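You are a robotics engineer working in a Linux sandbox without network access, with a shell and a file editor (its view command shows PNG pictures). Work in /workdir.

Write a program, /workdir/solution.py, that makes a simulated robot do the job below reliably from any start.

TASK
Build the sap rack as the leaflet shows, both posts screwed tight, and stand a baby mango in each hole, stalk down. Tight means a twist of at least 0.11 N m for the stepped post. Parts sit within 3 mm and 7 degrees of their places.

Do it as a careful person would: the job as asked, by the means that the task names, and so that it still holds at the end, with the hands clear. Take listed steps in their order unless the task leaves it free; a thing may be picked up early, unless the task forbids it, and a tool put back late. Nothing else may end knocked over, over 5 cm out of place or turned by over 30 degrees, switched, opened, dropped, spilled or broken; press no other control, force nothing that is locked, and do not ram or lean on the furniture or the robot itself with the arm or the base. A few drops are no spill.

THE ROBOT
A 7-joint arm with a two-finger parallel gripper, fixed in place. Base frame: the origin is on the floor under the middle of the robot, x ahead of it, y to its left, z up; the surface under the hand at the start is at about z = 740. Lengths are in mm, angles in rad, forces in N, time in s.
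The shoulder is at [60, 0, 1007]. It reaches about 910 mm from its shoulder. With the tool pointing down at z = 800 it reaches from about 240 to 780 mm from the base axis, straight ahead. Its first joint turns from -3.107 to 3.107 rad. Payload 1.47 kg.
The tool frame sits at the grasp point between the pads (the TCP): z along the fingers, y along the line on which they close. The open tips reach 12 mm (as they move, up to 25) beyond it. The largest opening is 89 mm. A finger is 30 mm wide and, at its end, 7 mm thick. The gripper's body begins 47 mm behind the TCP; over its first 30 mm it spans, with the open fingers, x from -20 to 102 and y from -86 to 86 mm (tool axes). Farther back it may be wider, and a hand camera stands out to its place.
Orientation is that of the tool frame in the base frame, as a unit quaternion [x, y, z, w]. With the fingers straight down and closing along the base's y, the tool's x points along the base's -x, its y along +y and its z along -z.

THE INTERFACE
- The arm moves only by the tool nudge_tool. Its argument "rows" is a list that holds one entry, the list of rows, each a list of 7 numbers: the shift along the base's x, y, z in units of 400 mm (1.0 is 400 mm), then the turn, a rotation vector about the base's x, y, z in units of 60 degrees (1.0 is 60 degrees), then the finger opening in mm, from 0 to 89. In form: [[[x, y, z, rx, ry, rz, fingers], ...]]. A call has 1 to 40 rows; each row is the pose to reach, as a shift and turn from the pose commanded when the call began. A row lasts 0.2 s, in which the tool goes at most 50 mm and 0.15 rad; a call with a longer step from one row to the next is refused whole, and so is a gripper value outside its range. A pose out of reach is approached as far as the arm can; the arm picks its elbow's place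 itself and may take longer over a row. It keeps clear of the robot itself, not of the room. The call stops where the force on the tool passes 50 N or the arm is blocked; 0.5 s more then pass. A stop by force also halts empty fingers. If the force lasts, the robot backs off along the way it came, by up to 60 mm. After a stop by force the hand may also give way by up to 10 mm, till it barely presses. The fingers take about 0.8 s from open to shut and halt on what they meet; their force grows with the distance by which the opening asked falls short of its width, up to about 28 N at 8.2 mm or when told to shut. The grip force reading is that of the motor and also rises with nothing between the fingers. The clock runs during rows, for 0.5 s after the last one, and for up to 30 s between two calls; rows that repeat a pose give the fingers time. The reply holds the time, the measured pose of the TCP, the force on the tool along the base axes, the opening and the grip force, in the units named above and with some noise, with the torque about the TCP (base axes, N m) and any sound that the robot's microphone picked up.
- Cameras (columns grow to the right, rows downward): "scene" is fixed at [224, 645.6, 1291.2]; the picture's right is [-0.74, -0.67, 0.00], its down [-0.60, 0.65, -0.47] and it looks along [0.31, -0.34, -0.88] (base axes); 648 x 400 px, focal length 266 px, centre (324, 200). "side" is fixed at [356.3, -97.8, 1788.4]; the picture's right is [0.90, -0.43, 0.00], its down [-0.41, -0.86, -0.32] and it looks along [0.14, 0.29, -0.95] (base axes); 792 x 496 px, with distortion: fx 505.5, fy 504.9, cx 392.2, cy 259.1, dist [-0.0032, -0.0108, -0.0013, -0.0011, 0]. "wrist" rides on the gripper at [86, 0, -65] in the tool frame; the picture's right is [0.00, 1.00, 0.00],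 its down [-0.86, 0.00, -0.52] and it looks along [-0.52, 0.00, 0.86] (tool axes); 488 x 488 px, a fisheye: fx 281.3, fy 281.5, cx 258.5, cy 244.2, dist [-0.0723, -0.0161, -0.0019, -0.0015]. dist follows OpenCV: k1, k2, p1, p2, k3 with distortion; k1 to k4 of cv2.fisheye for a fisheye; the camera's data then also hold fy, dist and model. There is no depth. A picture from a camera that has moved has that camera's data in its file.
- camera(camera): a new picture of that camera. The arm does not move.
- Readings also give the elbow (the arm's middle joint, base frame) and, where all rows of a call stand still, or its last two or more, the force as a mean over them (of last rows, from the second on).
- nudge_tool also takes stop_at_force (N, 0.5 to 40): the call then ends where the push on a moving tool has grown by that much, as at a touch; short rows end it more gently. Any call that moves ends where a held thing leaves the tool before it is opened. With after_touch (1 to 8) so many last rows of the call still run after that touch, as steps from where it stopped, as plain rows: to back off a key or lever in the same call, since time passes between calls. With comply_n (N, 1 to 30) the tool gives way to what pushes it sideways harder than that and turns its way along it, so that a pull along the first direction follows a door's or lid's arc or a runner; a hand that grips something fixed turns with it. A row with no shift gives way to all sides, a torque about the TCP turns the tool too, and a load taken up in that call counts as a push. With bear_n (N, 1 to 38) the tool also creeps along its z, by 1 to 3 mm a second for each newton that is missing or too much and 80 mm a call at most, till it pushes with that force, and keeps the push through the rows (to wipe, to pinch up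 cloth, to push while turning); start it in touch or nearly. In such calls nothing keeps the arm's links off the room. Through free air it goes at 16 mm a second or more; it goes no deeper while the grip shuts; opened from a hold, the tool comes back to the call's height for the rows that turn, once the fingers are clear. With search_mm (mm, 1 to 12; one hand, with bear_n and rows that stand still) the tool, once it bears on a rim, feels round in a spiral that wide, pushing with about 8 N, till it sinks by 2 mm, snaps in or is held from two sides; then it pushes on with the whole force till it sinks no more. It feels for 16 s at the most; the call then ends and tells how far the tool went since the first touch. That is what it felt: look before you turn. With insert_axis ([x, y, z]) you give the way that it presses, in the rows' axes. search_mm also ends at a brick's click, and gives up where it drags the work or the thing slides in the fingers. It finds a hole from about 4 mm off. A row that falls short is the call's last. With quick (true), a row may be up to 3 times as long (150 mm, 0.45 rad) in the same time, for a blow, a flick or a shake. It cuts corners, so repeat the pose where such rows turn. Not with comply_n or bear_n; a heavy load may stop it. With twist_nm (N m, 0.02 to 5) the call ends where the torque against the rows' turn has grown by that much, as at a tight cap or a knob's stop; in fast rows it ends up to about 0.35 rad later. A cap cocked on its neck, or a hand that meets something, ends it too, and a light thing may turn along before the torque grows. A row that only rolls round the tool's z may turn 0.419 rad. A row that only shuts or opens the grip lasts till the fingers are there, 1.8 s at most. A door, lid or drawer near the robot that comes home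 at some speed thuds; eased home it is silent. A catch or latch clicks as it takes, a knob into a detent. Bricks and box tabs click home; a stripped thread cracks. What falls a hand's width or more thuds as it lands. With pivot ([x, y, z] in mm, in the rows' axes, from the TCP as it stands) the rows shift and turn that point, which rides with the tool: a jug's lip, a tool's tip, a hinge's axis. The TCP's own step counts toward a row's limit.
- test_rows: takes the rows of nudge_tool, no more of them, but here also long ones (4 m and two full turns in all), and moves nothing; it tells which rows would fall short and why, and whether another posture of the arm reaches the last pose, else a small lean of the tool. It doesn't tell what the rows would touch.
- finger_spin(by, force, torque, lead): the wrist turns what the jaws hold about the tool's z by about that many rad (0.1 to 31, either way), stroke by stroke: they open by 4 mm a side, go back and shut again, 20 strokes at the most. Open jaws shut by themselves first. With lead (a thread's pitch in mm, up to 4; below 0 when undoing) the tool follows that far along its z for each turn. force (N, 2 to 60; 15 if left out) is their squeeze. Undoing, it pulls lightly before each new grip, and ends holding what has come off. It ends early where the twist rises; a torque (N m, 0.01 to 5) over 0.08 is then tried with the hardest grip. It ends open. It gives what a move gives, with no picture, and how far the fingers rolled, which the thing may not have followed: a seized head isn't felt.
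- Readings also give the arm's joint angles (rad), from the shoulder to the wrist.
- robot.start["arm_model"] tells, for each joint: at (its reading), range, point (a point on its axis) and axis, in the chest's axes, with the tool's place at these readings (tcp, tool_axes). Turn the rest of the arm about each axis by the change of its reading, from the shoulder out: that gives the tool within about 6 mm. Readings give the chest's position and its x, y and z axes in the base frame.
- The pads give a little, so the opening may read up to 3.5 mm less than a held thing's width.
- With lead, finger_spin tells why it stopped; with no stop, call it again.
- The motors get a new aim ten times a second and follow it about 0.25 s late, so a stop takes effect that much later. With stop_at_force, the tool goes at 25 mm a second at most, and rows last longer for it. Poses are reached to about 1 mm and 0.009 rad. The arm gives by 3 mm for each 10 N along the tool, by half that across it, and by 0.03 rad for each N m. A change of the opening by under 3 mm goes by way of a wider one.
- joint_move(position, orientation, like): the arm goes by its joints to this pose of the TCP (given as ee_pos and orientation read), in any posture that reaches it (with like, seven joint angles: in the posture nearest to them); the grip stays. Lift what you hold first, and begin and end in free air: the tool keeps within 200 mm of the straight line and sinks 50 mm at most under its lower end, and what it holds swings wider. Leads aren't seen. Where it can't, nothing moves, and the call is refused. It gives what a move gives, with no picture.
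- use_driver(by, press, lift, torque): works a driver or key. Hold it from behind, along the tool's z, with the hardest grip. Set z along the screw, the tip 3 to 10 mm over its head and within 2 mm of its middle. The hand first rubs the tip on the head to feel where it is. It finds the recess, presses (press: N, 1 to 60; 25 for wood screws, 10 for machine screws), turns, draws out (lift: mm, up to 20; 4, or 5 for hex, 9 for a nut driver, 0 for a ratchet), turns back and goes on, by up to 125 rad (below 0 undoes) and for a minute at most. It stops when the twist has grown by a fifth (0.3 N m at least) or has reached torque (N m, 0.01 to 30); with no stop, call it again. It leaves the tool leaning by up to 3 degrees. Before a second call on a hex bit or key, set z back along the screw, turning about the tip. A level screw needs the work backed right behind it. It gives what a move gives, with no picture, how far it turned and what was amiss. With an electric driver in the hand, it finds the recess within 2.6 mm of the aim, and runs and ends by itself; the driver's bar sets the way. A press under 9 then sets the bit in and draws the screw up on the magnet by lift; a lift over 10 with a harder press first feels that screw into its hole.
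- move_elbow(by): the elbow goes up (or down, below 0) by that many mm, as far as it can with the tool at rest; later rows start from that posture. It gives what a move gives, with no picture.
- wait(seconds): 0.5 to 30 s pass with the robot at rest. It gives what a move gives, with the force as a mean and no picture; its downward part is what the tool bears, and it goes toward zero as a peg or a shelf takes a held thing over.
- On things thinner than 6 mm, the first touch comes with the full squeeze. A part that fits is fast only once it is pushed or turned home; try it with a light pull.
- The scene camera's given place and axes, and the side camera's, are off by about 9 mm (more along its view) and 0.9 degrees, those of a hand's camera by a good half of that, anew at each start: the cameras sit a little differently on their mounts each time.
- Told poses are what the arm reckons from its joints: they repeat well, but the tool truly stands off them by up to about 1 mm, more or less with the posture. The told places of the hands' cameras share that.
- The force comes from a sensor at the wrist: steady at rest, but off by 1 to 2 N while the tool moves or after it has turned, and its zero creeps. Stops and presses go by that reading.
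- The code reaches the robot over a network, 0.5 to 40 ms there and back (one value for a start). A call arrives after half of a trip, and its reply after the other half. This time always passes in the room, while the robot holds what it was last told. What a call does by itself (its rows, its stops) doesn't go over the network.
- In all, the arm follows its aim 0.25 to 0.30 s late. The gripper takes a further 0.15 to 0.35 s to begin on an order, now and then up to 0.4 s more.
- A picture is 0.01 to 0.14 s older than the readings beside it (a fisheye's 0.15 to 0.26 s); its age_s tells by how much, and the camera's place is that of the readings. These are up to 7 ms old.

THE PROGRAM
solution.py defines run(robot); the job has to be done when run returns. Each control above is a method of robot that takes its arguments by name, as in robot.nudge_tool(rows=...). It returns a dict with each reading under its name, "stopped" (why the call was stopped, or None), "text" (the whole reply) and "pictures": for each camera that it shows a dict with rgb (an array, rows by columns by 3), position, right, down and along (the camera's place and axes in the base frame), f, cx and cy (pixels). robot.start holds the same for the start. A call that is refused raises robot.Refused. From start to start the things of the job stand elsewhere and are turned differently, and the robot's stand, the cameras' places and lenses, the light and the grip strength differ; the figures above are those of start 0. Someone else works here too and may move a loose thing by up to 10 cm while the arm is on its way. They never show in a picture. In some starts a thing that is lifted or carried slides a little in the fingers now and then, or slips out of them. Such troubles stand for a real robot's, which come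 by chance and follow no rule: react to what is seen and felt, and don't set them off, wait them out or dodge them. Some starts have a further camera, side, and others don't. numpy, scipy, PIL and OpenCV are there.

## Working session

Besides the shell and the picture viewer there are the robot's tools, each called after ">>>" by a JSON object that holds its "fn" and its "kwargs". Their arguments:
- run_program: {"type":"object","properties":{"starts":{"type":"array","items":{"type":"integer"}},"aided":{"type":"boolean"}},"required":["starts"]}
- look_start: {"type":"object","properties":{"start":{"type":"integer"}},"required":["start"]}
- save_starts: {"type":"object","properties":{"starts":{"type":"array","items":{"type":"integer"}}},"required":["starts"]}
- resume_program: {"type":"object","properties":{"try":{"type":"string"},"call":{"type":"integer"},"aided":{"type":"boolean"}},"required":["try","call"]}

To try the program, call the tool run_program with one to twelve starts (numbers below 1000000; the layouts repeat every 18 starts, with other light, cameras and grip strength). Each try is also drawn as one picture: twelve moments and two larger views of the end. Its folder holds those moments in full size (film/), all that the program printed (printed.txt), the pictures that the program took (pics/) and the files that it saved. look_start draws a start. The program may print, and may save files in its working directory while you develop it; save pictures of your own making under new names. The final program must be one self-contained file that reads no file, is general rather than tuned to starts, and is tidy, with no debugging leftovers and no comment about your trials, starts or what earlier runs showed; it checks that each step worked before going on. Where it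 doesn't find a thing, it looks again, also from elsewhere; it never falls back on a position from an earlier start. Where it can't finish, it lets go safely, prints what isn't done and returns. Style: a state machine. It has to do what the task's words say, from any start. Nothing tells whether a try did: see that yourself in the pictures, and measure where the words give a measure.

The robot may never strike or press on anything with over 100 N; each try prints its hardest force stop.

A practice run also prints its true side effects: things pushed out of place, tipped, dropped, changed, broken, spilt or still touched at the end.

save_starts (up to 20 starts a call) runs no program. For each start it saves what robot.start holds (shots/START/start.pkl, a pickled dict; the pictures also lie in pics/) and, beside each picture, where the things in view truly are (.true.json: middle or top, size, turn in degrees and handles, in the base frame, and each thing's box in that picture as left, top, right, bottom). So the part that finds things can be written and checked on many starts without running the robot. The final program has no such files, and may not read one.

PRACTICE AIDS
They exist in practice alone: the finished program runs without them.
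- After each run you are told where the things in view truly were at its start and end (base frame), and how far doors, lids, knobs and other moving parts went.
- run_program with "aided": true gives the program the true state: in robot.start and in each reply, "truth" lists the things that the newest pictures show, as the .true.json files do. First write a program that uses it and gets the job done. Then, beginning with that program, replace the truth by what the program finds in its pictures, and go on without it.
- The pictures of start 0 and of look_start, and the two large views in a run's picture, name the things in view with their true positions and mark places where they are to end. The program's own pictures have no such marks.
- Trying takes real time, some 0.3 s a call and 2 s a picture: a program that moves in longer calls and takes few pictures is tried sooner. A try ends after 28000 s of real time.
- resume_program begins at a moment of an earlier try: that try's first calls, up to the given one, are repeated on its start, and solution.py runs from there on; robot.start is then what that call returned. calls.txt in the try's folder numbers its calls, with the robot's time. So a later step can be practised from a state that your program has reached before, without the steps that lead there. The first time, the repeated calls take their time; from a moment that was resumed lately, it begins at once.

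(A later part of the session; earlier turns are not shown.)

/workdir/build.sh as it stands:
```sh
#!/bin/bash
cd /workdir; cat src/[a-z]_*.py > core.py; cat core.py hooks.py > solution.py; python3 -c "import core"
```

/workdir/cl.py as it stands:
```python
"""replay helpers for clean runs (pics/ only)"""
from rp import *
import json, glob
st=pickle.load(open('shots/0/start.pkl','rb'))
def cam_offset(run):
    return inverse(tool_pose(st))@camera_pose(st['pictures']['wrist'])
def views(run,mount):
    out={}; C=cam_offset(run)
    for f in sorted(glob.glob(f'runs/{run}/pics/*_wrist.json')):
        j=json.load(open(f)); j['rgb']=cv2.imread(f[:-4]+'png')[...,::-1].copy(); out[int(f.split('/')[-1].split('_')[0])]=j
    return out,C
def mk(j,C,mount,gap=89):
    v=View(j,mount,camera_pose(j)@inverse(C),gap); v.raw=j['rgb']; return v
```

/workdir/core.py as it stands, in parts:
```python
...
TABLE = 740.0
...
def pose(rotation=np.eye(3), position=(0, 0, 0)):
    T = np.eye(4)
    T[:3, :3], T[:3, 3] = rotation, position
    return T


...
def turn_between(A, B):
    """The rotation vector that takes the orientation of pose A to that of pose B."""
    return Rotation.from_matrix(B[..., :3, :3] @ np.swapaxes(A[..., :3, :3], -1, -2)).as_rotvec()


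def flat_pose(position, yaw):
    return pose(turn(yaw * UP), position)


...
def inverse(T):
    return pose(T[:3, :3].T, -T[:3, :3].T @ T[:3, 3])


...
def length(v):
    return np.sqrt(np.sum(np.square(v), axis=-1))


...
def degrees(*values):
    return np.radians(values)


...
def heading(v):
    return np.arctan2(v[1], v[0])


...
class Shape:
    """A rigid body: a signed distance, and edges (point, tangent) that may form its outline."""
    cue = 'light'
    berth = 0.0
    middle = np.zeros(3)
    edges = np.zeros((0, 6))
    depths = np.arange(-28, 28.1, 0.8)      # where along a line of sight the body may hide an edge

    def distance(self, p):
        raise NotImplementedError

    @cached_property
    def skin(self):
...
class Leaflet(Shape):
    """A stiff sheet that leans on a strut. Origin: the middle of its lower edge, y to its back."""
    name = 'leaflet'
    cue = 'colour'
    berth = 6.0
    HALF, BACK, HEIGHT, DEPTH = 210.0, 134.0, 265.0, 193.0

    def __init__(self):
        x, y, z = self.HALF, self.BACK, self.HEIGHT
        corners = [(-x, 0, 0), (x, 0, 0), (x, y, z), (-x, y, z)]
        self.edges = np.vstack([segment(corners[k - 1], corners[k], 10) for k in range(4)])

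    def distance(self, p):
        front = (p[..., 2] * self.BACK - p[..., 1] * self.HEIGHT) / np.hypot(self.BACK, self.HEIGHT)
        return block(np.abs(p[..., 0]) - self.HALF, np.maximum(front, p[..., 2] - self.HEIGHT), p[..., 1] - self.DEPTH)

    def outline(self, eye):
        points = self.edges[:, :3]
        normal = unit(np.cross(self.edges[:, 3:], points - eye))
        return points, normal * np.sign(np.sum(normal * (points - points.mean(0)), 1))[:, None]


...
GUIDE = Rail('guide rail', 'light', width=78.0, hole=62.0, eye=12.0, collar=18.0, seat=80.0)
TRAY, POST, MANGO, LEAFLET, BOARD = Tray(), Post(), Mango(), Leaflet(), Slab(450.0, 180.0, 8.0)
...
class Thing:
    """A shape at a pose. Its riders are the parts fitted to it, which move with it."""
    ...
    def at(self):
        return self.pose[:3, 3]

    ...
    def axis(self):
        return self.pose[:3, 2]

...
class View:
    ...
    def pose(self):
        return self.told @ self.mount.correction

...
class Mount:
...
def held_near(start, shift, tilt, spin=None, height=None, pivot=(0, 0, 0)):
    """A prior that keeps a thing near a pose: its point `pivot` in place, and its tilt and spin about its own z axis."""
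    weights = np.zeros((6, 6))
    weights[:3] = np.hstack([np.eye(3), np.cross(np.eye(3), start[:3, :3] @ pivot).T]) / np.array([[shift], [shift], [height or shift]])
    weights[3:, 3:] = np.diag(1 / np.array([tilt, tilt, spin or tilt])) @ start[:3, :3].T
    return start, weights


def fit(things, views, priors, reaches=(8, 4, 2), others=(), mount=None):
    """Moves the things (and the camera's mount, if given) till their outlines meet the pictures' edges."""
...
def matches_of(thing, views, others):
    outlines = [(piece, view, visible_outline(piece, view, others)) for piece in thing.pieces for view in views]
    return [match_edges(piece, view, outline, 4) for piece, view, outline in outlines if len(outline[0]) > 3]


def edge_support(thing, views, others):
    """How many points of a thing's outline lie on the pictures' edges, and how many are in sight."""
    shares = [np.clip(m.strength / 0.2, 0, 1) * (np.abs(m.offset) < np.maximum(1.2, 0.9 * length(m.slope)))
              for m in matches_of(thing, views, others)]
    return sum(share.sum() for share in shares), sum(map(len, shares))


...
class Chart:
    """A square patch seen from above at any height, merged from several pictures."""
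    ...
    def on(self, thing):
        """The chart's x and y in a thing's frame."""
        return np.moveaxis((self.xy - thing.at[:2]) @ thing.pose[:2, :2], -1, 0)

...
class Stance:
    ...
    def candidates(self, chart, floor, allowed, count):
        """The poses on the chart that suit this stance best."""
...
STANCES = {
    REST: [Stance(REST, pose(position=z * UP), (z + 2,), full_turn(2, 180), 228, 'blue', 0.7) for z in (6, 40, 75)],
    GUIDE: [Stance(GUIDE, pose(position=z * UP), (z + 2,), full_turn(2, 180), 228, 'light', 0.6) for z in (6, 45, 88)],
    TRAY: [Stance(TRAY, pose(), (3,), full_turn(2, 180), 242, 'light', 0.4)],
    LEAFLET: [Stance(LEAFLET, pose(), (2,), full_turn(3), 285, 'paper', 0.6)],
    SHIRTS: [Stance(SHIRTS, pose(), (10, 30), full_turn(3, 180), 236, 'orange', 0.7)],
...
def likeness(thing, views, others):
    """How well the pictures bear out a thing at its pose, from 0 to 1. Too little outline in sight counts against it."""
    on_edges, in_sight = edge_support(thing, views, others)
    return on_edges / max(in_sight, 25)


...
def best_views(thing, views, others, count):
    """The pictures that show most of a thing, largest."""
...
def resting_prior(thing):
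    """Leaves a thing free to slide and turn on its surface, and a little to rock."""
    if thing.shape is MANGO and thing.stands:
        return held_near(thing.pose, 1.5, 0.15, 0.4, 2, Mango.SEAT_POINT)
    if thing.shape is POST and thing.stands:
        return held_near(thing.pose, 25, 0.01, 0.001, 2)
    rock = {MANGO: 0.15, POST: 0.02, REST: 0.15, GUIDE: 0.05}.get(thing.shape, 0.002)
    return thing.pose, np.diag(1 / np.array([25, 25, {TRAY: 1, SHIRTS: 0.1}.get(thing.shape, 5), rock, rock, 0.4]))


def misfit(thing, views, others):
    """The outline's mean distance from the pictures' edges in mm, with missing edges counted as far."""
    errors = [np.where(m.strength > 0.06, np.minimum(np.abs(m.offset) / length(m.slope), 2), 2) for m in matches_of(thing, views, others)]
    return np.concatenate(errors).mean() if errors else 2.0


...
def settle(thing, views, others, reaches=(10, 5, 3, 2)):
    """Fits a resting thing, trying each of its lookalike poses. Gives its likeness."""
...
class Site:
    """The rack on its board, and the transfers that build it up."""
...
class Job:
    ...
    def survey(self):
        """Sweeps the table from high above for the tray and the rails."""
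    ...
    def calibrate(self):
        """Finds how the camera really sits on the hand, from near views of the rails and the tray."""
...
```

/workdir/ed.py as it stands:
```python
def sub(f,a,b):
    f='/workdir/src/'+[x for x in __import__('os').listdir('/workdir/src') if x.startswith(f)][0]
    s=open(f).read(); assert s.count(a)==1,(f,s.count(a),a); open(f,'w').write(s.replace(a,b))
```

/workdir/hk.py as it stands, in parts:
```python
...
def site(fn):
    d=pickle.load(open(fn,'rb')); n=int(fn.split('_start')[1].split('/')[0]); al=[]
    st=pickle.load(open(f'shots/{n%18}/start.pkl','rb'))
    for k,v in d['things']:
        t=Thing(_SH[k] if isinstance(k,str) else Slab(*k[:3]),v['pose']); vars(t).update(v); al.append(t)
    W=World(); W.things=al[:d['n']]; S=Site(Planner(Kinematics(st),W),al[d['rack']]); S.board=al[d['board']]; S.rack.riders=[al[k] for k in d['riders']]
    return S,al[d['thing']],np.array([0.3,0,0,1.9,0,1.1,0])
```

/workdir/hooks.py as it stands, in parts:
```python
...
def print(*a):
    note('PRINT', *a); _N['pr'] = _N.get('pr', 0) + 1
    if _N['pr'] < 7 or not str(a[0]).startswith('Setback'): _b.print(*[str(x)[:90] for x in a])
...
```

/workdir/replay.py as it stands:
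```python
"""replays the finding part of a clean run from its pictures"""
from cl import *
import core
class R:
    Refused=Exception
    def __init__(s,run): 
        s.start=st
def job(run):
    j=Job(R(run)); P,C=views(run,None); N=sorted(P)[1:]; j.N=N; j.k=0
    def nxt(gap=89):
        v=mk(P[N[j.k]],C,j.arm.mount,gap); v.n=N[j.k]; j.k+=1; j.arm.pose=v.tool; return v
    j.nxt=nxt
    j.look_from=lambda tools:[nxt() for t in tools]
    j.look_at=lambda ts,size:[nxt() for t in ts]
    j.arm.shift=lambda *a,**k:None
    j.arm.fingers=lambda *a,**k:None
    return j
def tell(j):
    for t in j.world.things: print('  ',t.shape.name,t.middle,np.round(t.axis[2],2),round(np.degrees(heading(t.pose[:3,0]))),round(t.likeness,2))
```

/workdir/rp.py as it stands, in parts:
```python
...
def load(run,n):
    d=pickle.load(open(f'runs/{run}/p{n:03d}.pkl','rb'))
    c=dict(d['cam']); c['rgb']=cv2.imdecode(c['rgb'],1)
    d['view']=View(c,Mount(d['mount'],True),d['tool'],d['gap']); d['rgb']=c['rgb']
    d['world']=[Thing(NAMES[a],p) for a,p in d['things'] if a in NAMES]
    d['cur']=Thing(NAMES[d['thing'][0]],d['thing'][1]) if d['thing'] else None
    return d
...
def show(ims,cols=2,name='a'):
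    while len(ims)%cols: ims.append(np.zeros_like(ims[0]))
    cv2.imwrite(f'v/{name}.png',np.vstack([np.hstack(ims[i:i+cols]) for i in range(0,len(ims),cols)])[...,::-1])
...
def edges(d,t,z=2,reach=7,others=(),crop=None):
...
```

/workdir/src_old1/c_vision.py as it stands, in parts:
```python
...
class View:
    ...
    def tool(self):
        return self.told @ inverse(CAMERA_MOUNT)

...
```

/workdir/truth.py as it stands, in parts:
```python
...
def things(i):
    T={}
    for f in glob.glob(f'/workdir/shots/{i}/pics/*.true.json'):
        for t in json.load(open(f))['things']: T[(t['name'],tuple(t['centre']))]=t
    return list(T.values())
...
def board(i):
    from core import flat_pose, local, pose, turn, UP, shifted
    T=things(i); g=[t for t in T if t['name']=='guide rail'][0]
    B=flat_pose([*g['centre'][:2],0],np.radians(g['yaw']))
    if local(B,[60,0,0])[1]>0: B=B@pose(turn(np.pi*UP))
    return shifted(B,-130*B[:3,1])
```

```bash
cd /workdir && cat > t61.py <<'E'
from replay import *
j=job(sys.argv[1])
j.survey(); j.calibrate()
j.site=Site(j.planner,j.site.rack); board=j.site.board
chart = Chart(j.views, board.at, 800, 5); x,y=chart.on(board)
ts=[]
for score,t in STANCES[LEAFLET][0].candidates(chart,TABLE,(y > BOARD.half[1] - 10) & (np.abs(x) < 500),8):
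    a=t.at.copy(); h=np.degrees(heading(t.pose[:3,0])); l=settle(t,chart.views,[]); print(round(score,2),a,round(h),t.at,round(np.degrees(heading(t.pose[:3,0]))),round(l,2),[v.n for v in best_views(t,chart.views,[],3)]); ts.append(t)
t=max(ts,key=lambda t:t.likeness)
show([edges(dict(rgb=v.raw,view=v),t,z=1,reach=4) for v in j.views[:6]],3)
E
python3 t61.py 041_start419099
```

```text
0.41 [713.3 573.3 740. ] 0 [713.8 568.4 756.9] 0 0.4 [15, 28, 12]
0.38 [678.3 573.3 740. ] 0 [667.1 573.2 744.8] -3 0.53 [15, 28, 12]
0.37 [673.3  28.3 740. ] -87 [674.1  32.1 739.8] -85 0.67 [36, 28, 12]
0.36 [643.3 573.3 740. ] 0 [629.7 575.5 744.3] -3 0.53 [15, 28, 12]
0.33 [668.3  68.3 740. ] -84 [670.7  78.2 739.3] -85 0.39 [28, 36, 12]
0.32 [678.3 -11.7 740. ] -87 [678.2 -14.1 739.1] -85 0.4 [36, 28, 12]
0.31 [678.3 -46.7 740. ] -87 [681.4 -57.9 739.7] -85 0.51 [36, 8, 12]
0.31 [748.3 573.3 740. ] 0 [744.1 578.  744.9] 1 0.55 [15, 28, 12]
```

View /workdir/v/a.png

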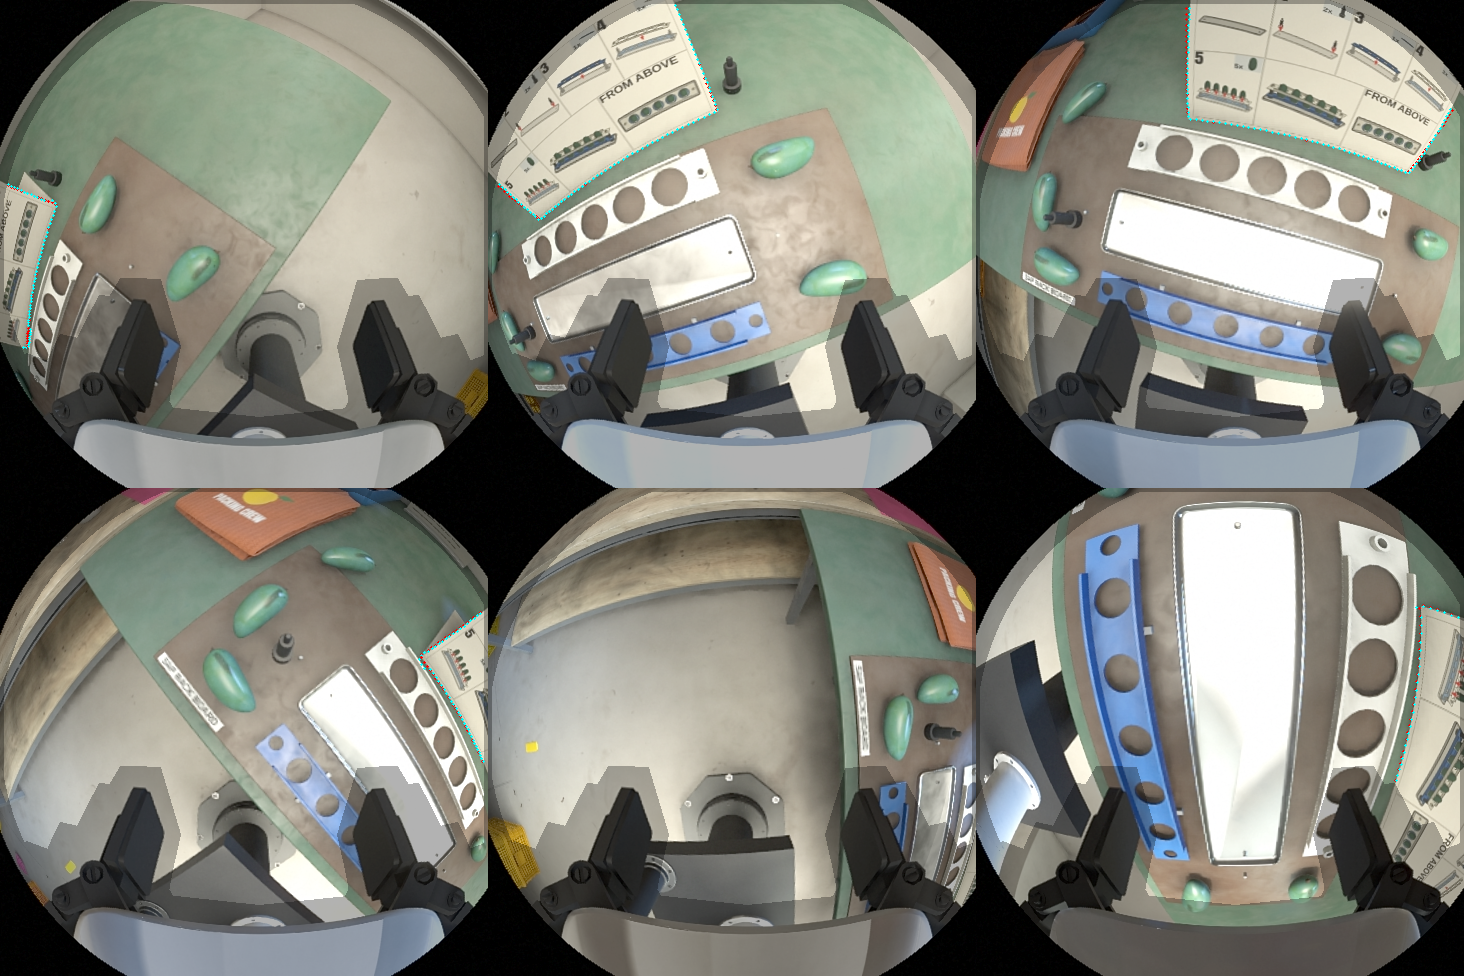

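```bash
cd /workdir && ls runs | wc -l; ls runs | sed 's/_start.*//' | uniq -c | tr '\n' ' '; grep -h "leafle\|eaflet" runs/*/log.txt | grep -o "lk[0-9.]*" | sort | uniq -c | tr '\n' ' '; cat > t62.py <<'E'
from replay import *
import glob,os
for run in sys.argv[1:]:
    run=os.path.basename(run)
    j=job(run)
    try:
        if j.survey()!=j.calibrate or j.calibrate()!=j.map_out: print(run,'no'); continue
    except Exception as e: print(run,'err',e); continue
    j.site=Site(j.planner,j.site.rack); board=j.site.board
    chart = Chart(j.views, board.at, 800, 5); x,y=chart.on(board)
    out=[]
    for score,t in STANCES[LEAFLET][0].candidates(chart,TABLE,(y > BOARD.half[1] - 10) & (np.abs(x) < 500),8):
        l=settle(t,chart.views,[]); L=inverse(board.pose)@t.pose
        out.append((round(l,2),round(score,2),L[:3,3].round().tolist(),round(np.degrees(heading(L[:3,0])))))
    out.sort(reverse=True); print(run,out[:3],flush=True)
    os.makedirs('cache',exist_ok=True)
    pickle.dump((j.arm.mount.correction,[(t.shape.name,t.pose) for t in j.world.things[-4:-1]]),open(f'cache/{run}.pkl','wb'))
E
(python3 t62.py runs/041_* > o1.txt &  python3 t62.py runs/039_* > o2.txt; wait); cat o1.txt o2.txt | sed 's/np.float64//g'
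```

```text
137
      1 002       1 003       1 004       1 005       1 006       1 007       1 008       1 009       6 010       1 011       1 012       1 013       1 014       1 015       1 016       2 017       1 018       2 019       4 020       1 021       1 022       1 023       8 024      12 025      12 026      12 027      10 028       1 029       1 030       1 031       1 032       1 033       8 034       1 035       1 036       1 037       1 038      12 039      10 040      12 041       5 lk0.85       7 lk0.88      18 lk0.89      17 lk0.90      12 lk0.91      11 lk0.92      15 lk0.93      55 lk0.94      30 lk0.95      61 lk0.96       5 lk0.97 041_start162218 [(np.float32(0.96), (0.37), [-58.0, 235.0, 1.0], 0), (np.float32(0.65), (0.34), [-92.0, 234.0, 4.0], 0), (np.float32(0.61), (0.34), [-23.0, 234.0, 2.0], 0)]
041_start196092 [(np.float32(0.98), (0.41), [3.0, 250.0, 1.0], 9), (np.float32(0.64), (0.37), [36.0, 256.0, -1.0], 9), (np.float32(0.62), (0.34), [71.0, 262.0, -1.0], 9)]
041_start296710 [(np.float32(0.9), (0.4), [-114.0, 230.0, 1.0], -1), (np.float32(0.64), (0.34), [-158.0, 232.0, -1.0], -1), (np.float32(0.58), (0.35), [-77.0, 227.0, 3.0], -1)]
041_start328098 [(np.float32(0.96), (0.36), [-96.0, 229.0, 1.0], -6), (np.float32(0.67), (0.4), [-488.0, 257.0, -4.0], 89), (np.float32(0.66), (0.29), [-487.0, 291.0, -3.0], 89)]
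041_start417455 [(np.float32(0.91), (0.35), [-96.0, 208.0, 1.0], -3), (np.float32(0.65), (0.3), [-130.0, 209.0, 2.0], -3), (np.float32(0.61), (0.32), [-65.0, 204.0, 4.0], -3)]
041_start419099 [(np.float32(0.67), (0.37), [56.0, 216.0, -0.0], 5), (np.float32(0.55), (0.31), [-490.0, 285.0, 5.0], 91), (np.float32(0.53), (0.38), [-485.0, 208.0, 5.0], 88)]
041_start426358 [(np.float32(0.91), (0.38), [-86.0, 221.0, -1.0], -2), (np.float32(0.68), (0.39), [-489.0, 256.0, -4.0], 88), (np.float32(0.61), (0.37), [-491.0, 202.0, -5.0], 88)]
041_start484569 [(np.float32(0.86), (0.37), [-109.0, 235.0, 0.0], -5), (np.float32(0.65), (0.36), [-491.0, 252.0, -6.0], 87), (np.float32(0.64), (0.33), [-492.0, 208.0, -5.0], 88)]
041_start611294 [(np.float32(0.85), (0.38), [13.0, 240.0, 3.0], 1), (np.float32(0.64), (0.35), [48.0, 244.0, -3.0], 1), (np.float32(0.62), (0.36), [-23.0, 237.0, 5.0], 1)]
041_start740263 [(np.float32(0.97), (0.37), [29.0, 248.0, 0.0], 5), (np.float32(0.63), (0.41), [-486.0, 259.0, -1.0], 88), (np.float32(0.62), (0.32), [77.0, 253.0, -1.0], 5)]
041_start825362 [(np.float32(0.91), (0.41), [73.0, 237.0, -0.0], 9), (np.float32(0.61), (0.35), [109.0, 242.0, 1.0], 9), (np.float32(0.6), (0.36), [39.0, 231.0, 1.0], 9)]
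039_start233973 [(np.float32(0.93), (0.36), [-108.0, 234.0, 1.0], -5), (np.float32(0.66), (0.33), [-489.0, 257.0, -4.0], 88), (np.float32(0.64), (0.32), [-157.0, 236.0, 6.0], -5)]
039_start292658 [(np.float32(0.96), (0.39), [11.0, 240.0, 1.0], 1), (np.float32(0.68), (0.31), [121.0, 241.0, 4.0], 1), (np.float32(0.63), (0.37), [52.0, 242.0, -1.0], 1)]
039_start373564 [(np.float32(0.93), (0.38), [-86.0, 222.0, 0.0], -2), (np.float32(0.66), (0.4), [-490.0, 257.0, -3.0], 89), (np.float32(0.63), (0.33), [-123.0, 226.0, -6.0], -2)]
039_start518907 [(np.float32(0.9), (0.38), [-35.0, 225.0, 1.0], 4), (np.float32(0.59), (0.34), [-69.0, 221.0, 3.0], 4), (np.float32(0.58), (0.35), [7.0, 227.0, 3.0], 4)]
039_start572552 [(np.float32(0.93), (0.4), [74.0, 237.0, 2.0], 9), (np.float32(0.61), (0.35), [95.0, 240.0, 3.0], 9), (np.float32(0.59), (0.37), [27.0, 230.0, 3.0], 9)]
039_start607000 [(np.float32(0.9), (0.33), [-9.0, 222.0, 2.0], -5), (np.float32(0.57), (0.31), [-42.0, 224.0, 3.0], -4), (np.float32(0.57), (0.3), [27.0, 219.0, 3.0], -5)]
039_start678588 [(np.float32(0.9), (0.37), [17.0, 225.0, -1.0], 6), (np.float32(0.62), (0.34), [58.0, 229.0, -1.0], 6), (np.float32(0.61), (0.32), [99.0, 234.0, -1.0], 6)]
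039_start711301 [(np.float32(0.97), (0.34), [29.0, 246.0, 1.0], 5), (np.float32(0.64), (0.41), [-487.0, 256.0, -4.0], 88), (np.float32(0.64), (0.31), [64.0, 246.0, 6.0], 5)]
039_start768674 [(np.float32(0.96), (0.39), [-57.0, 235.0, 0.0], 0), (np.float32(0.65), (0.35), [-30.0, 236.0, -1.0], 0), (np.float32(0.64), (0.36), [-91.0, 235.0, 1.0], 0)]
039_start853428 [(np.float32(0.96), (0.39), [-96.0, 229.0, 2.0], -6), (np.float32(0.66), (0.39), [-488.0, 249.0, -3.0], 88), (np.float32(0.63), (0.34), [-134.0, 232.0, 2.0], -6)]
039_start880110 [(np.float32(0.96), (0.4), [2.0, 249.0, 2.0], 9), (np.float32(0.65), (0.36), [37.0, 256.0, -0.0], 9), (np.float32(0.64), (0.34), [71.0, 261.0, -0.0], 9)]
039_start884698 [(np.float32(0.91), (0.42), [-114.0, 229.0, -1.0], -1), (np.float32(0.64), (0.35), [-148.0, 227.0, 3.0], -1), (np.float32(0.59), (0.36), [-87.0, 226.0, 2.0], -1)]
```

```bash
cd /workdir && cat >> t61.py <<'E'
print(j.arm.mount.correction[:3,3],np.degrees(turn_between(pose(),j.arm.mount.correction)))
B=best_views(t,chart.views,[],3)
for v in chart.views: print(v.n, np.round(edge_support(t,[v],[])))
show([edges(dict(rgb=v.raw,view=v),t,z=2,reach=4) for v in B[:2]],2)
print(np.degrees(turn_between(flat_pose((0,0,0),heading(t.pose[:3,0])),t.pose)))
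for m in matches_of(t,B,[]): print(np.round(m.offset,1)); print(np.round(m.strength,2)*100)
E
python3 t61.py 041_start419099 | tail -32
```

```text
0.37 [673.3  28.3 740. ] -87 [674.1  32.1 739.8] -85 0.67 [36, 28, 12]
0.36 [643.3 573.3 740. ] 0 [629.7 575.5 744.3] -3 0.53 [15, 28, 12]
0.33 [668.3  68.3 740. ] -84 [670.7  78.2 739.3] -85 0.39 [28, 36, 12]
0.32 [678.3 -11.7 740. ] -87 [678.2 -14.1 739.1] -85 0.4 [36, 28, 12]
0.31 [678.3 -46.7 740. ] -87 [681.4 -57.9 739.7] -85 0.51 [36, 8, 12]
0.31 [748.3 573.3 740. ] 0 [744.1 578.  744.9] 1 0.55 [15, 28, 12]
[ 0.7  1.4 -4.6] [ 0.2 -0.  -0. ]
5 [47. 59.]
8 [75. 80.]
12 [63. 83.]
15 [41. 48.]
19 [0 0]
23 [26. 31.]
28 [25. 67.]
33 [0 0]
36 [59. 71.]
40 [28. 30.]
[-0.  0. -0.]
[-0.8 -0.5 -0.3 -0.1  0.2  0.5  0.7  1.   1.2  1.4  1.7  1.9  2.1  0.1  0.2  0.2  0.1  0.1  0.2  0.   0.2  0.3  0.1  0.2  0.2  0.   0.2  0.2 -0.   0.1  0.2  0.1 -0.   0.1  0.  -0.1  0.1  0.  -0.1
  0.   0.  -0.1  0.   0.  -0.   0.  -0.  -0.2 -0.  -0.1 -0.2 -0.1 -0.1 -0.2 -0.   0.8  0.6  0.3  0.4 -0.1 -0.4 -0.6 -0.8 -1.1 -1.3 -1.6 -1.8 -2.1 -2.2 -2.4 -2.6]
[ 76.  67.  68.  62.  61.  65.  59.  55.  55.  54.  46.  44.  39.  44.  43.  48.  45.  44.  52.  48.  46.  54.  51.  46.  54.  50.  44.  50.  47.  46.  52.  50.  47.  48.  48.  50.  50.  52.  46.
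  42.  49.  50.  46.  55.  53.  52.  56.  54.  53.  52.  49.  47.  52.  52.  52.  43.  46.  57. 113.  82.  54.  45.  44.  49.  49.  49.  52.  53.  54.  52.  50.]
[-0.4 -0.4 -0.3 -0.2 -0.1 -0.   0.   0.1  0.2  0.3  0.4  0.5  0.5  0.6  0.6  0.6  0.8  0.8  0.9 -1.8 -1.6 -1.5 -1.8 -1.8 -1.6 -1.7 -1.6 -1.6 -1.7 -1.8 -1.6 -1.7 -1.8 -1.7 -1.7 -1.8 -1.8 -1.6 -1.8
 -1.8 -1.6 -1.7 -1.8 -1.6 -1.6 -1.8 -1.7 -1.7 -1.7 -1.6 -1.6 -1.6 -1.6 -1.6 -1.6 -1.5 -1.5 -1.6 -1.5 -1.5 -1.5  0.9  0.8  0.7  0.4  0.2 -0. ]
[ 39.  80.  76.  71.  67.  74.  75.  78.  76.  78.  71.  68.  68.  67.  68.  55.  55.  43.  43.  44.  42.  43.  45.  43.  44.  48.  43.  49.  52.  53.  47.  55.  52.  46.  51.  54.  51.  50.  54.
  47.  49.  57.  54.  48.  49.  53.  49.  57.  57.  53.  60.  59.  61.  57.  58.  52.  53.  56.  55.  57.  52.  36.  50. 109. 138. 127. 139.]
[-3.1 -2.9 -2.7 -2.6 -2.5 -2.4 -2.1 -1.9 -1.9 -1.6 -1.6 -1.3 -1.3 -1.1 -1.1 -0.8 -0.8 -0.5 -0.5 -0.4 -0.2 -0.4 -0.2 -0.1 -0.  -0.1 -0.1 -0.2 -0.2 -0.1 -0.2  0.   0.1  0.  -0.1 -0.2 -0.1 -0.1  0.
 -0.  -0.  -0.1 -0.1 -0.1  0.   0.1  0.   0.   0.  -0.  -0.   0.1  0.1  0.1  0.  -0.  -0.   0.1  0.1  0.1  0.1  0.1  0.1  0.1  1.6  1.6  1.4  1.4  1.1  1.   1.   0.5  0.3  0.2 -0.  -0.3 -0.4 -0.6
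 -0.8 -1.  -1.2 -1.4 -1.6]
[ 67.  62.  61.  70.  70.  63.  61.  66.  63.  63.  70.  62.  69.  56.  60.  56.  57.  51.  45.  46.  35.  32.  38.  34.  41.  33.  33.  31.  33.  36.  36.  37.  37.  41.  38.  36.  39.  39.  38.
  35.  37.  38.  41.  42.  40.  39.  40.  41.  38.  45.  48.  43.  42.  40.  45.  42.  40.  41.  41.  41.  40.  45.  45.  42.  34.  38.  48. 106. 136. 106.  67.  48.  46.  43.  42.  41.  41.  46.
  50.  46.  49.  49.  52.]
```

View /workdir/v/a.png

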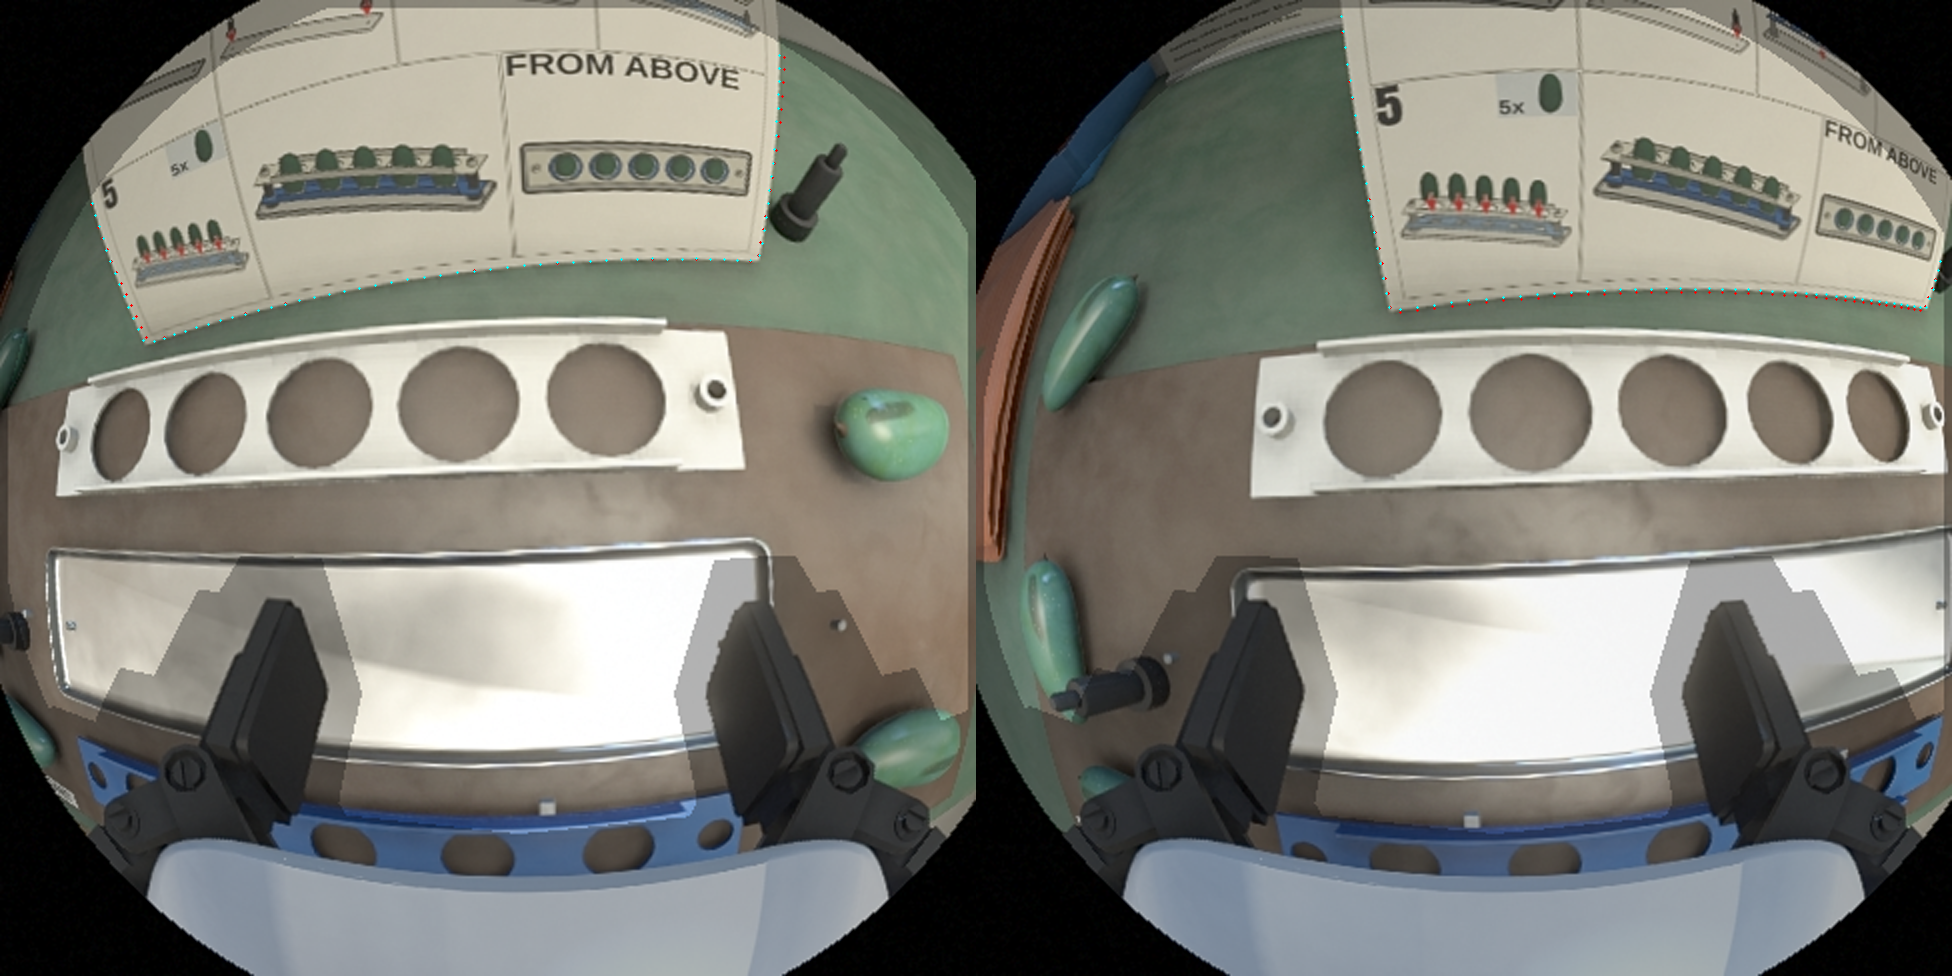

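```bash
cd /workdir && rm -rf src_old7 && cp -r src src_old7 && cat ed.py && python3 - <<'E'
from ed import sub
sub('b', """    berth = 0.0
    middle = np.zeros(3)""", """    berth = 0.0                             # the extra room that the arm leaves round it
    tolerance = 0.9                         # how far its real outline may lie from this one
    middle = np.zeros(3)""")
sub('b', """    berth = 6.0
    HALF, BACK""", """    berth, tolerance = 6.0, 2.0
    HALF, BACK""")
sub('c', "np.maximum(1.2, 0.9 * length(m.slope)))", "np.maximum(1.2, thing.shape.tolerance * length(m.slope)))")
sub('d', "REST: 0.15, GUIDE: 0.05}", "REST: 0.15, GUIDE: 0.05, LEAFLET: 0.01}")
E
./build.sh
sed -i 's/L\[:3,3\].round().tolist(),round(np.degrees(heading(L\[:3,0\])))))/L[:3,3].round().tolist(),round(np.degrees(heading(L[:3,0]))),np.degrees(L[:2,2]).round(1).tolist()))/; s/out.append((round(l,2),round(score,2)/out.append((round(float(l),2),round(float(score),2)/' t62.py
(python3 t62.py runs/041_* > o1.txt &  python3 t62.py runs/039_* > o2.txt; wait); cat o1.txt o2.txt | sed 's/np.float64//g; s/\.0,/,/g' | cut -c1-150
```

```text
def sub(f,a,b):
    f='/workdir/src/'+[x for x in __import__('os').listdir('/workdir/src') if x.startswith(f)][0]
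    s=open(f).read(); assert s.count(a)==1,(f,s.count(a),a); open(f,'w').write(s.replace(a,b))
041_start162218 [(0.99, 0.37, [-58, 235, 2.0], -1, [-0.1, 0.5]), (0.66, 0.34, [-92, 234, 4.0], 0, [-0.1, -0.1]), (0.62, 0.34, [-23, 234, 2.0], 0, [0, 
041_start196092 [(1, 0.41, [3, 249, 1.0], 9, [-0.2, 0.4]), (0.64, 0.34, [71, 261, -1.0], 9, [-0.2, 0.0]), (0.61, 0.37, [-45, 243, 0.0], 9, [-0.2, -0.1
041_start296710 [(0.94, 0.4, [-114, 229, 2.0], -1, [0, 0.7]), (0.65, 0.34, [-158, 232, -1.0], -1, [-0, 0.1]), (0.59, 0.35, [-77, 227, 3.0], -1, [0, -0
041_start328098 [(0.99, 0.36, [-96, 229, 2.0], -6, [0.2, 0.4]), (0.66, 0.4, [-488, 257, -3.0], 89, [-0, 0.0]), (0.66, 0.29, [-487, 291, -3.0], 89, [-0
041_start417455 [(0.97, 0.35, [-96, 207, 2.0], -2, [0.3, 0.6]), (0.65, 0.3, [-130, 209, 1.0], -3, [-0.1, 0.0]), (0.61, 0.32, [-65, 204, 4.0], -3, [0.1
041_start419099 [(0.72, 0.37, [56, 216, 0.0], 5, [-0.2, 0.4]), (0.54, 0.38, [-486, 205, 4.0], 88, [0, 0.3]), (0.53, 0.36, [-487, 170, 4.0], 87, [0, 0.
041_start426358 [(0.94, 0.38, [-86, 221, -1.0], -2, [0.1, 0.5]), (0.68, 0.39, [-489, 256, -4.0], 88, [0, 0.1]), (0.62, 0.37, [-491, 202, -4.0], 88, [0
041_start484569 [(0.9, 0.37, [-109, 235, 1.0], -5, [-0.3, 0.3]), (0.65, 0.36, [-492, 252, -6.0], 87, [-0, 0.0]), (0.64, 0.32, [-141, 235, 5.0], -5, [-
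041_start611294 [(0.88, 0.38, [13, 239, 3.0], 1, [-0, 0.1]), (0.65, 0.35, [47, 244, -3.0], 1, [-0.2, 0.1]), (0.63, 0.36, [-23, 237, 6.0], 1, [-0.1, -0
041_start740263 [(1, 0.37, [29, 247, 1.0], 5, [0.1, 0.5]), (0.63, 0.41, [-486, 259, -1.0], 88, [-0, 0.1]), (0.62, 0.32, [77, 253, -1.0], 5, [0, -0.0])
041_start825362 [(0.98, 0.41, [73, 237, -0.0], 9, [-0.1, 0.8]), (0.62, 0.35, [109, 242, 1.0], 9, [0, 0.0]), (0.62, 0.33, [143, 247, 0.0], 8, [-0.2, 0.
041_start970834 [(0.96, 0.37, [-9, 222, 2.0], -5, [-0.2, 1.2]), (0.62, 0.34, [-55, 225, 2.0], -5, [0, -0.0]), (0.6, 0.33, [28, 219, 2.0], -5, [-0, 0.0
039_start233973 [(0.98, 0.36, [-109, 234, 1.0], -5, [0.1, 0.4]), (0.69, 0.33, [-489, 257, -4.0], 88, [0, -0.1]), (0.64, 0.32, [-157, 236, 5.0], -5, [-
039_start292658 [(1, 0.39, [11, 240, 1.0], 1, [-0.1, 0.6]), (0.68, 0.31, [121, 241, 4.0], 1, [0, 0.1]), (0.63, 0.37, [52, 242, -0.0], 1, [-0.1, 0.1])]
039_start373564 [(1, 0.38, [-86, 221, 1.0], -2, [0, 0.7]), (0.66, 0.4, [-489, 257, -3.0], 88, [-0, -0.2]), (0.65, 0.33, [-121, 225, -3.0], -2, [-0.3, 
039_start518907 [(0.99, 0.38, [-35, 224, 2.0], 4, [-0, 1.0]), (0.6, 0.34, [-68, 221, 3.0], 4, [-0, -0.1]), (0.58, 0.35, [6, 227, 3.0], 4, [-0.1, 0.0])
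039_start572552 [(1, 0.4, [74, 237, 3.0], 9, [-0.2, 0.9]), (0.62, 0.4, [-480, 253, 19.0], 90, [-0.4, 0.5]), (0.62, 0.35, [97, 240, 3.0], 9, [-0.2, 0.1
039_start607000 [(1, 0.33, [-9, 222, 3.0], -5, [0.1, 1.3]), (0.58, 0.3, [27, 219, 3.0], -5, [-0, 0.0]), (0.57, 0.31, [-42, 224, 3.0], -5, [-0, -0.1])]
039_start678588 [(0.95, 0.37, [17, 225, -1.0], 6, [-0.3, 0.4]), (0.63, 0.34, [-18, 221, 0.0], 6, [-0, -0.0]), (0.62, 0.34, [58, 229, -1.0], 6, [-0.1, 
039_start711301 [(1, 0.34, [29, 246, 2.0], 5, [-0, 0.6]), (0.64, 0.41, [-487, 256, -4.0], 88, [-0.1, -0.1]), (0.64, 0.31, [64, 246, 6.0], 5, [0.1, -0.
039_start768674 [(0.98, 0.39, [-57, 235, 1.0], -1, [-0.1, 0.4]), (0.66, 0.35, [-30, 236, -2.0], 0, [-0, 0.0]), (0.65, 0.36, [-91, 235, 0.0], -1, [-0.1
039_start853428 [(0.98, 0.39, [-96, 229, 2.0], -6, [0.1, 0.4]), (0.69, 0.39, [-488, 251, -3.0], 88, [0, 0.1]), (0.64, 0.37, [-490, 201, -3.0], 88, [0,
039_start880110 [(1, 0.4, [2, 249, 2.0], 9, [-0.2, 0.3]), (0.66, 0.36, [31, 255, -0.0], 9, [-0, 0.0]), (0.64, 0.36, [-43, 243, 1.0], 9, [0.2, -0.0])]bash: 13844 Killed                     python3 t62.py runs/039_* > o2.txt
```

```bash
cd /workdir && cat > t63.py <<'E'
from replay import *
import os
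for run in sys.argv[1:]:
    run=os.path.basename(run)
    j=job(run); j.survey(); j.calibrate()
    print(run,j.arm.mount.correction[:3,3],np.degrees(turn_between(pose(),j.arm.mount.correction)))
    ts=j.world.things[-4:-1]
    for t in ts: print('  ',t.shape.name,t.at,np.degrees(t.axis[:2]))
    for v in j.views[5:]:
        m=Mount(v.mount.correction.copy(),True); v2=mk(views(run,None)[0][v.n],cam_offset(run),m)
        print('  ',v.n,[round(float(likeness(t,[v],())),2) for t in ts],[round(float(misfit(t,[v],())),2) for t in ts], json.load(open(f'runs/{run}/pics/{v.n:03d}_wrist.json')).get('age_s'))
E
python3 t63.py 041_start419099 041_start417455; cat runs/041_start419099/pics/028_wrist.json; grep -h "mount" runs/0[23]*/log.txt | awk 'NR%2==0' | head -30
```

```text
041_start419099 [ 0.7  1.4 -4.6] [ 0.2 -0.  -0. ]
   drip tray [458.3  88.3 747. ] [-0.  0.]
   rest rail [343.1  88.7 755.8] [1.6 0.2]
   guide rail [588.1  88.3 754.9] [0. 0.]
   23 [0.95, 0.95, 1.0] [0.6, 0.46, 0.13] 0.223
   28 [0.98, 0.36, 0.61] [0.74, 0.43, 1.19] 0.23
   33 [0.98, 1.0, 1.0] [0.4, 0.43, 0.28] 0.222
   36 [0.59, 0.64, 0.45] [1.25, 0.39, 1.41] 0.218
   40 [0.92, 0.97, 0.94] [0.5, 0.4, 0.42] 0.218
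041_start417455 [-4.6 -2.6  2.3] [ 0.  -0.3 -0. ]
   drip tray [510.3 -58.7 748.5] [-0.1  0. ]
   rest rail [395.1 -59.4 755.8] [0.6 0. ]
   guide rail [640.1 -59.3 755.1] [-0.1  0. ]
   24 [0.94, 1.0, 1.0] [0.5, 0.34, 0.13] 0.188
   29 [1.0, 0.0, 1.0] [0.23, 2.0, 0.17] 0.19
   34 [1.0, 0.99, 1.0] [0.4, 0.33, 0.26] 0.191
   38 [0.99, 0.6, 0.99] [0.3, 0.24, 0.21] 0.191
   42 [0.98, 1.0, 1.0] [0.38, 0.31, 0.19] 0.188
{"position": [508.0, 188.1, 1023.6], "right": [-0.0347, -0.9994, -0.0004], "down": [-0.9871, 0.0343, -0.1566], "along": [0.1565, -0.005, -0.9877], "f": 281.3, "cx": 258.5, "cy": 244.2, "fy": 281.5, "dist": [-0.0723, -0.0161, -0.0019, -0.0015], "model": "fisheye", "age_s": 0.23}   mount [-0.5 -0.7  6.7] [-0.6  0.2 -0.3]
   mount [  5.9   1.3 -15.7] [ 0.1 -0.1 -0.5]
   mount [ 1.2 -4.5  1.1] [0.  0.  0.5]
   mount [ 1.2 -4.5  1.1] [0.  0.  0.5]
   mount [ 1.2 -4.5  1.1] [0.  0.  0.5]
   mount [ 3.7 -0.9  4.9] [-0.5  0.2  0.2]
   mount [-0.5  5.9  8.9] [-0.1  0.  -0.2]
   mount [-1.9 -0.4 -0.7] [-0.2 -0.1  0.4]
   mount [-1.1 -4.8 -1.7] [-0.  -0.1  0.2]
   mount [-1.7  2.1  1.1] [ 0.3  0.2 -0.2]
   mount [ 2.2  2.9 -0.1] [-0.2  0.3 -0.4]
   mount [ 1.2  1.8 -4.3] [ 0.3  0.4 -0.2]
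   mount [  3.7  -0.3 -11.3] [-0.2 -0.3 -0.1]
   mount [ 4.4 -0.1  6.1] [-0.2 -0.5 -0.1]
   mount [0.1 6.7 3.2] [-0.1  0.1  0.1]
   mount [ 6.1 -2.1 -2.5] [-0.3  0.1  0.3]
   mount [ 6.1 -2.1 -2.5] [-0.3  0.1  0.3]
   mount [ 6.1 -2.1 -2.5] [-0.3  0.1  0.3]
   mount [ 6.1 -2.1 -2.5] [-0.3  0.1  0.3]
   mount [-1.9  3.   7.4] [-0.2 -0.2  0.2]
   mount [-1.9  3.   7.4] [-0.2 -0.2  0.2]
   mount [ 5.2 -2.1  3.9] [ 0.2 -0.3 -0.4]
   mount [ 2.  -1.5  4.4] [-0.  -0.   0.6]
   mount [ 2.  -1.5  4.4] [-0.  -0.   0.6]
   mount [ 2.  -1.5  4.4] [-0.  -0.   0.6]
   mount [ 2.  -1.5  4.4] [-0.  -0.   0.6]
   mount [ 2.  -1.5  4.4] [-0.  -0.   0.6]
   mount [-3.1  1.8 -1.6] [-0.  -0.1 -0.2]
   mount [ 1.7 -2.1 -2. ] [-0.   0.4 -0.5]
   mount [ 1.7 -2.1 -2. ] [-0.   0.4 -0.5]
```

```bash
cd /workdir && cat > t63.py <<'E'
from replay import *
import os
for run in sys.argv[1:]:
    run=os.path.basename(run)
    j=job(run); j.survey(); j.calibrate()
    ts=j.world.things[-4:-1]; s=''
    for v in j.views[5:]:
        s+=f' {misfit(ts[1],[v],()):.2f}'
    print(run,j.arm.mount.correction[:3,3],s,flush=True)
    if '419099' in run:
        for v in j.views[5:]:
            m=Mount(v.mount.correction.copy(),True); v2=mk(views(run,None)[0][v.n],cam_offset(run),m)
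            tt=[Thing(t.shape,t.pose.copy()) for t in ts]
            fit(tt[:1]+tt[1:],[v2],[held_near(t.pose,0.01,0.0001) for t in tt],(4,3,2),mount=m)
            D=inverse(v.mount.correction)@m.correction
            print(v.n,v.tool[:3,3],np.degrees(Rotation.from_matrix(v.tool[:3,:3]).as_euler('xyz')),D[:3,3],np.round(np.degrees(turn_between(pose(),D))*10),[round(float(misfit(t,[v2],())),2) for t in tt])
E
ls -d runs/041_* | xargs -n3 python3 t63.py; ls -d runs/039_* | xargs -n3 python3 t63.py
```

```text
041_start162218 [ 3.2 -1.7 -3.1]  0.37 0.23 0.36 0.24 0.34
041_start196092 [ 1.4  1.1 -6.7]  0.30 0.27 0.31 0.20 0.27
041_start296710 [-0.8  2.9 -7.9]  0.39 0.08 0.43 0.16 0.33
041_start328098 [-3.6  1.2 -3.5]  0.32 0.19 0.33 0.21 0.27
041_start417455 [-4.6 -2.6  2.3]  0.34 2.00 0.33 0.24 0.31
041_start419099 [ 0.7  1.4 -4.6]  0.46 0.43 0.43 0.39 0.40
23 [451.4 151.1 930. ] [-179.9   -0.    88.1] [-0.1 -0.2 -0.2] [-0.  0.  0.] [0.54, 0.41, 0.15]
28 [483.  189.  919.3] [180.  -40.2  -2. ] [ 1.7 -0.5  0.3] [-2.  0.  2.] [0.33, 0.43, 0.19]
33 [429.9  90.8 940. ] [-179.9    0.1   -2. ] [ 0.1 -1.2 -0.2] [-3. -1.  0.] [0.4, 0.46, 0.25]
36 [475.4 -10.7 919.5] [179.7 -39.9  -1.9] [ 1.3 -1.8 -0.8] [-1.  2.  2.] [0.38, 0.2, 0.22]
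40 [447.9  29.9 929.8] [179.9  -0.  -92. ] [-0.1 -0.5 -0.6] [-2. -0.  0.] [0.35, 0.39, 0.27]
041_start426358 [-2.7  2.9 -9.3]  0.46 2.00 0.49 2.00 0.49
041_start484569 [-0.8  3.5 -3. ]  0.60 2.00 0.64 2.00 0.61
041_start611294 [-2.7 -0.7  1. ]  0.60 2.00 0.72 2.00 0.44
041_start740263 [-1.7 -0.2 -0.4]  0.43 2.00 0.40 0.42 0.33
041_start825362 [ 2.4 -0.5  7.1]  0.44 0.60 0.42 0.56 0.44
041_start970834 [ 2.8 -2.5 -4.6]  0.64 2.00 0.82 2.00 0.76
039_start233973 [2.4 6.5 4.4]  0.52 2.00 0.62 2.00 0.40
039_start292658 [ 1.8 -4.2  1.7]  0.69 2.00 0.62 2.00 0.51
039_start373564 [ 9.2 -6.5  0.4]  0.53 2.00 0.53 2.00 0.53
039_start518907 [-0.4 -0.2  4.3]  0.47 2.00 0.53 2.00 0.67
039_start572552 [ -0.8  -1.  -11.6]  0.30 0.22 0.41 0.28 0.31
039_start607000 [ -0.5  -0.3 -13.1]  0.52 2.00 0.71 2.00 0.50
039_start678588 [-0.6 -0.1 -9.5]  0.43 0.23 0.43 0.22 0.44
039_start711301 [-5.4  2.7 -1.3]  0.41 2.00 0.40 0.32 0.30
039_start768674 [-0.6 -5.7  1.3]  0.39 2.00 0.33 0.41 0.29
039_start853428 [-3.5 -2.1  7.9]  0.42 2.00 0.39 2.00 0.36
039_start880110 [ 0.  -4.7  8.2]  0.36 2.00 0.32 2.00 0.28
039_start884698 [-5.7  1.1 -1.5]  0.42 0.27 0.33 0.50 0.33
```

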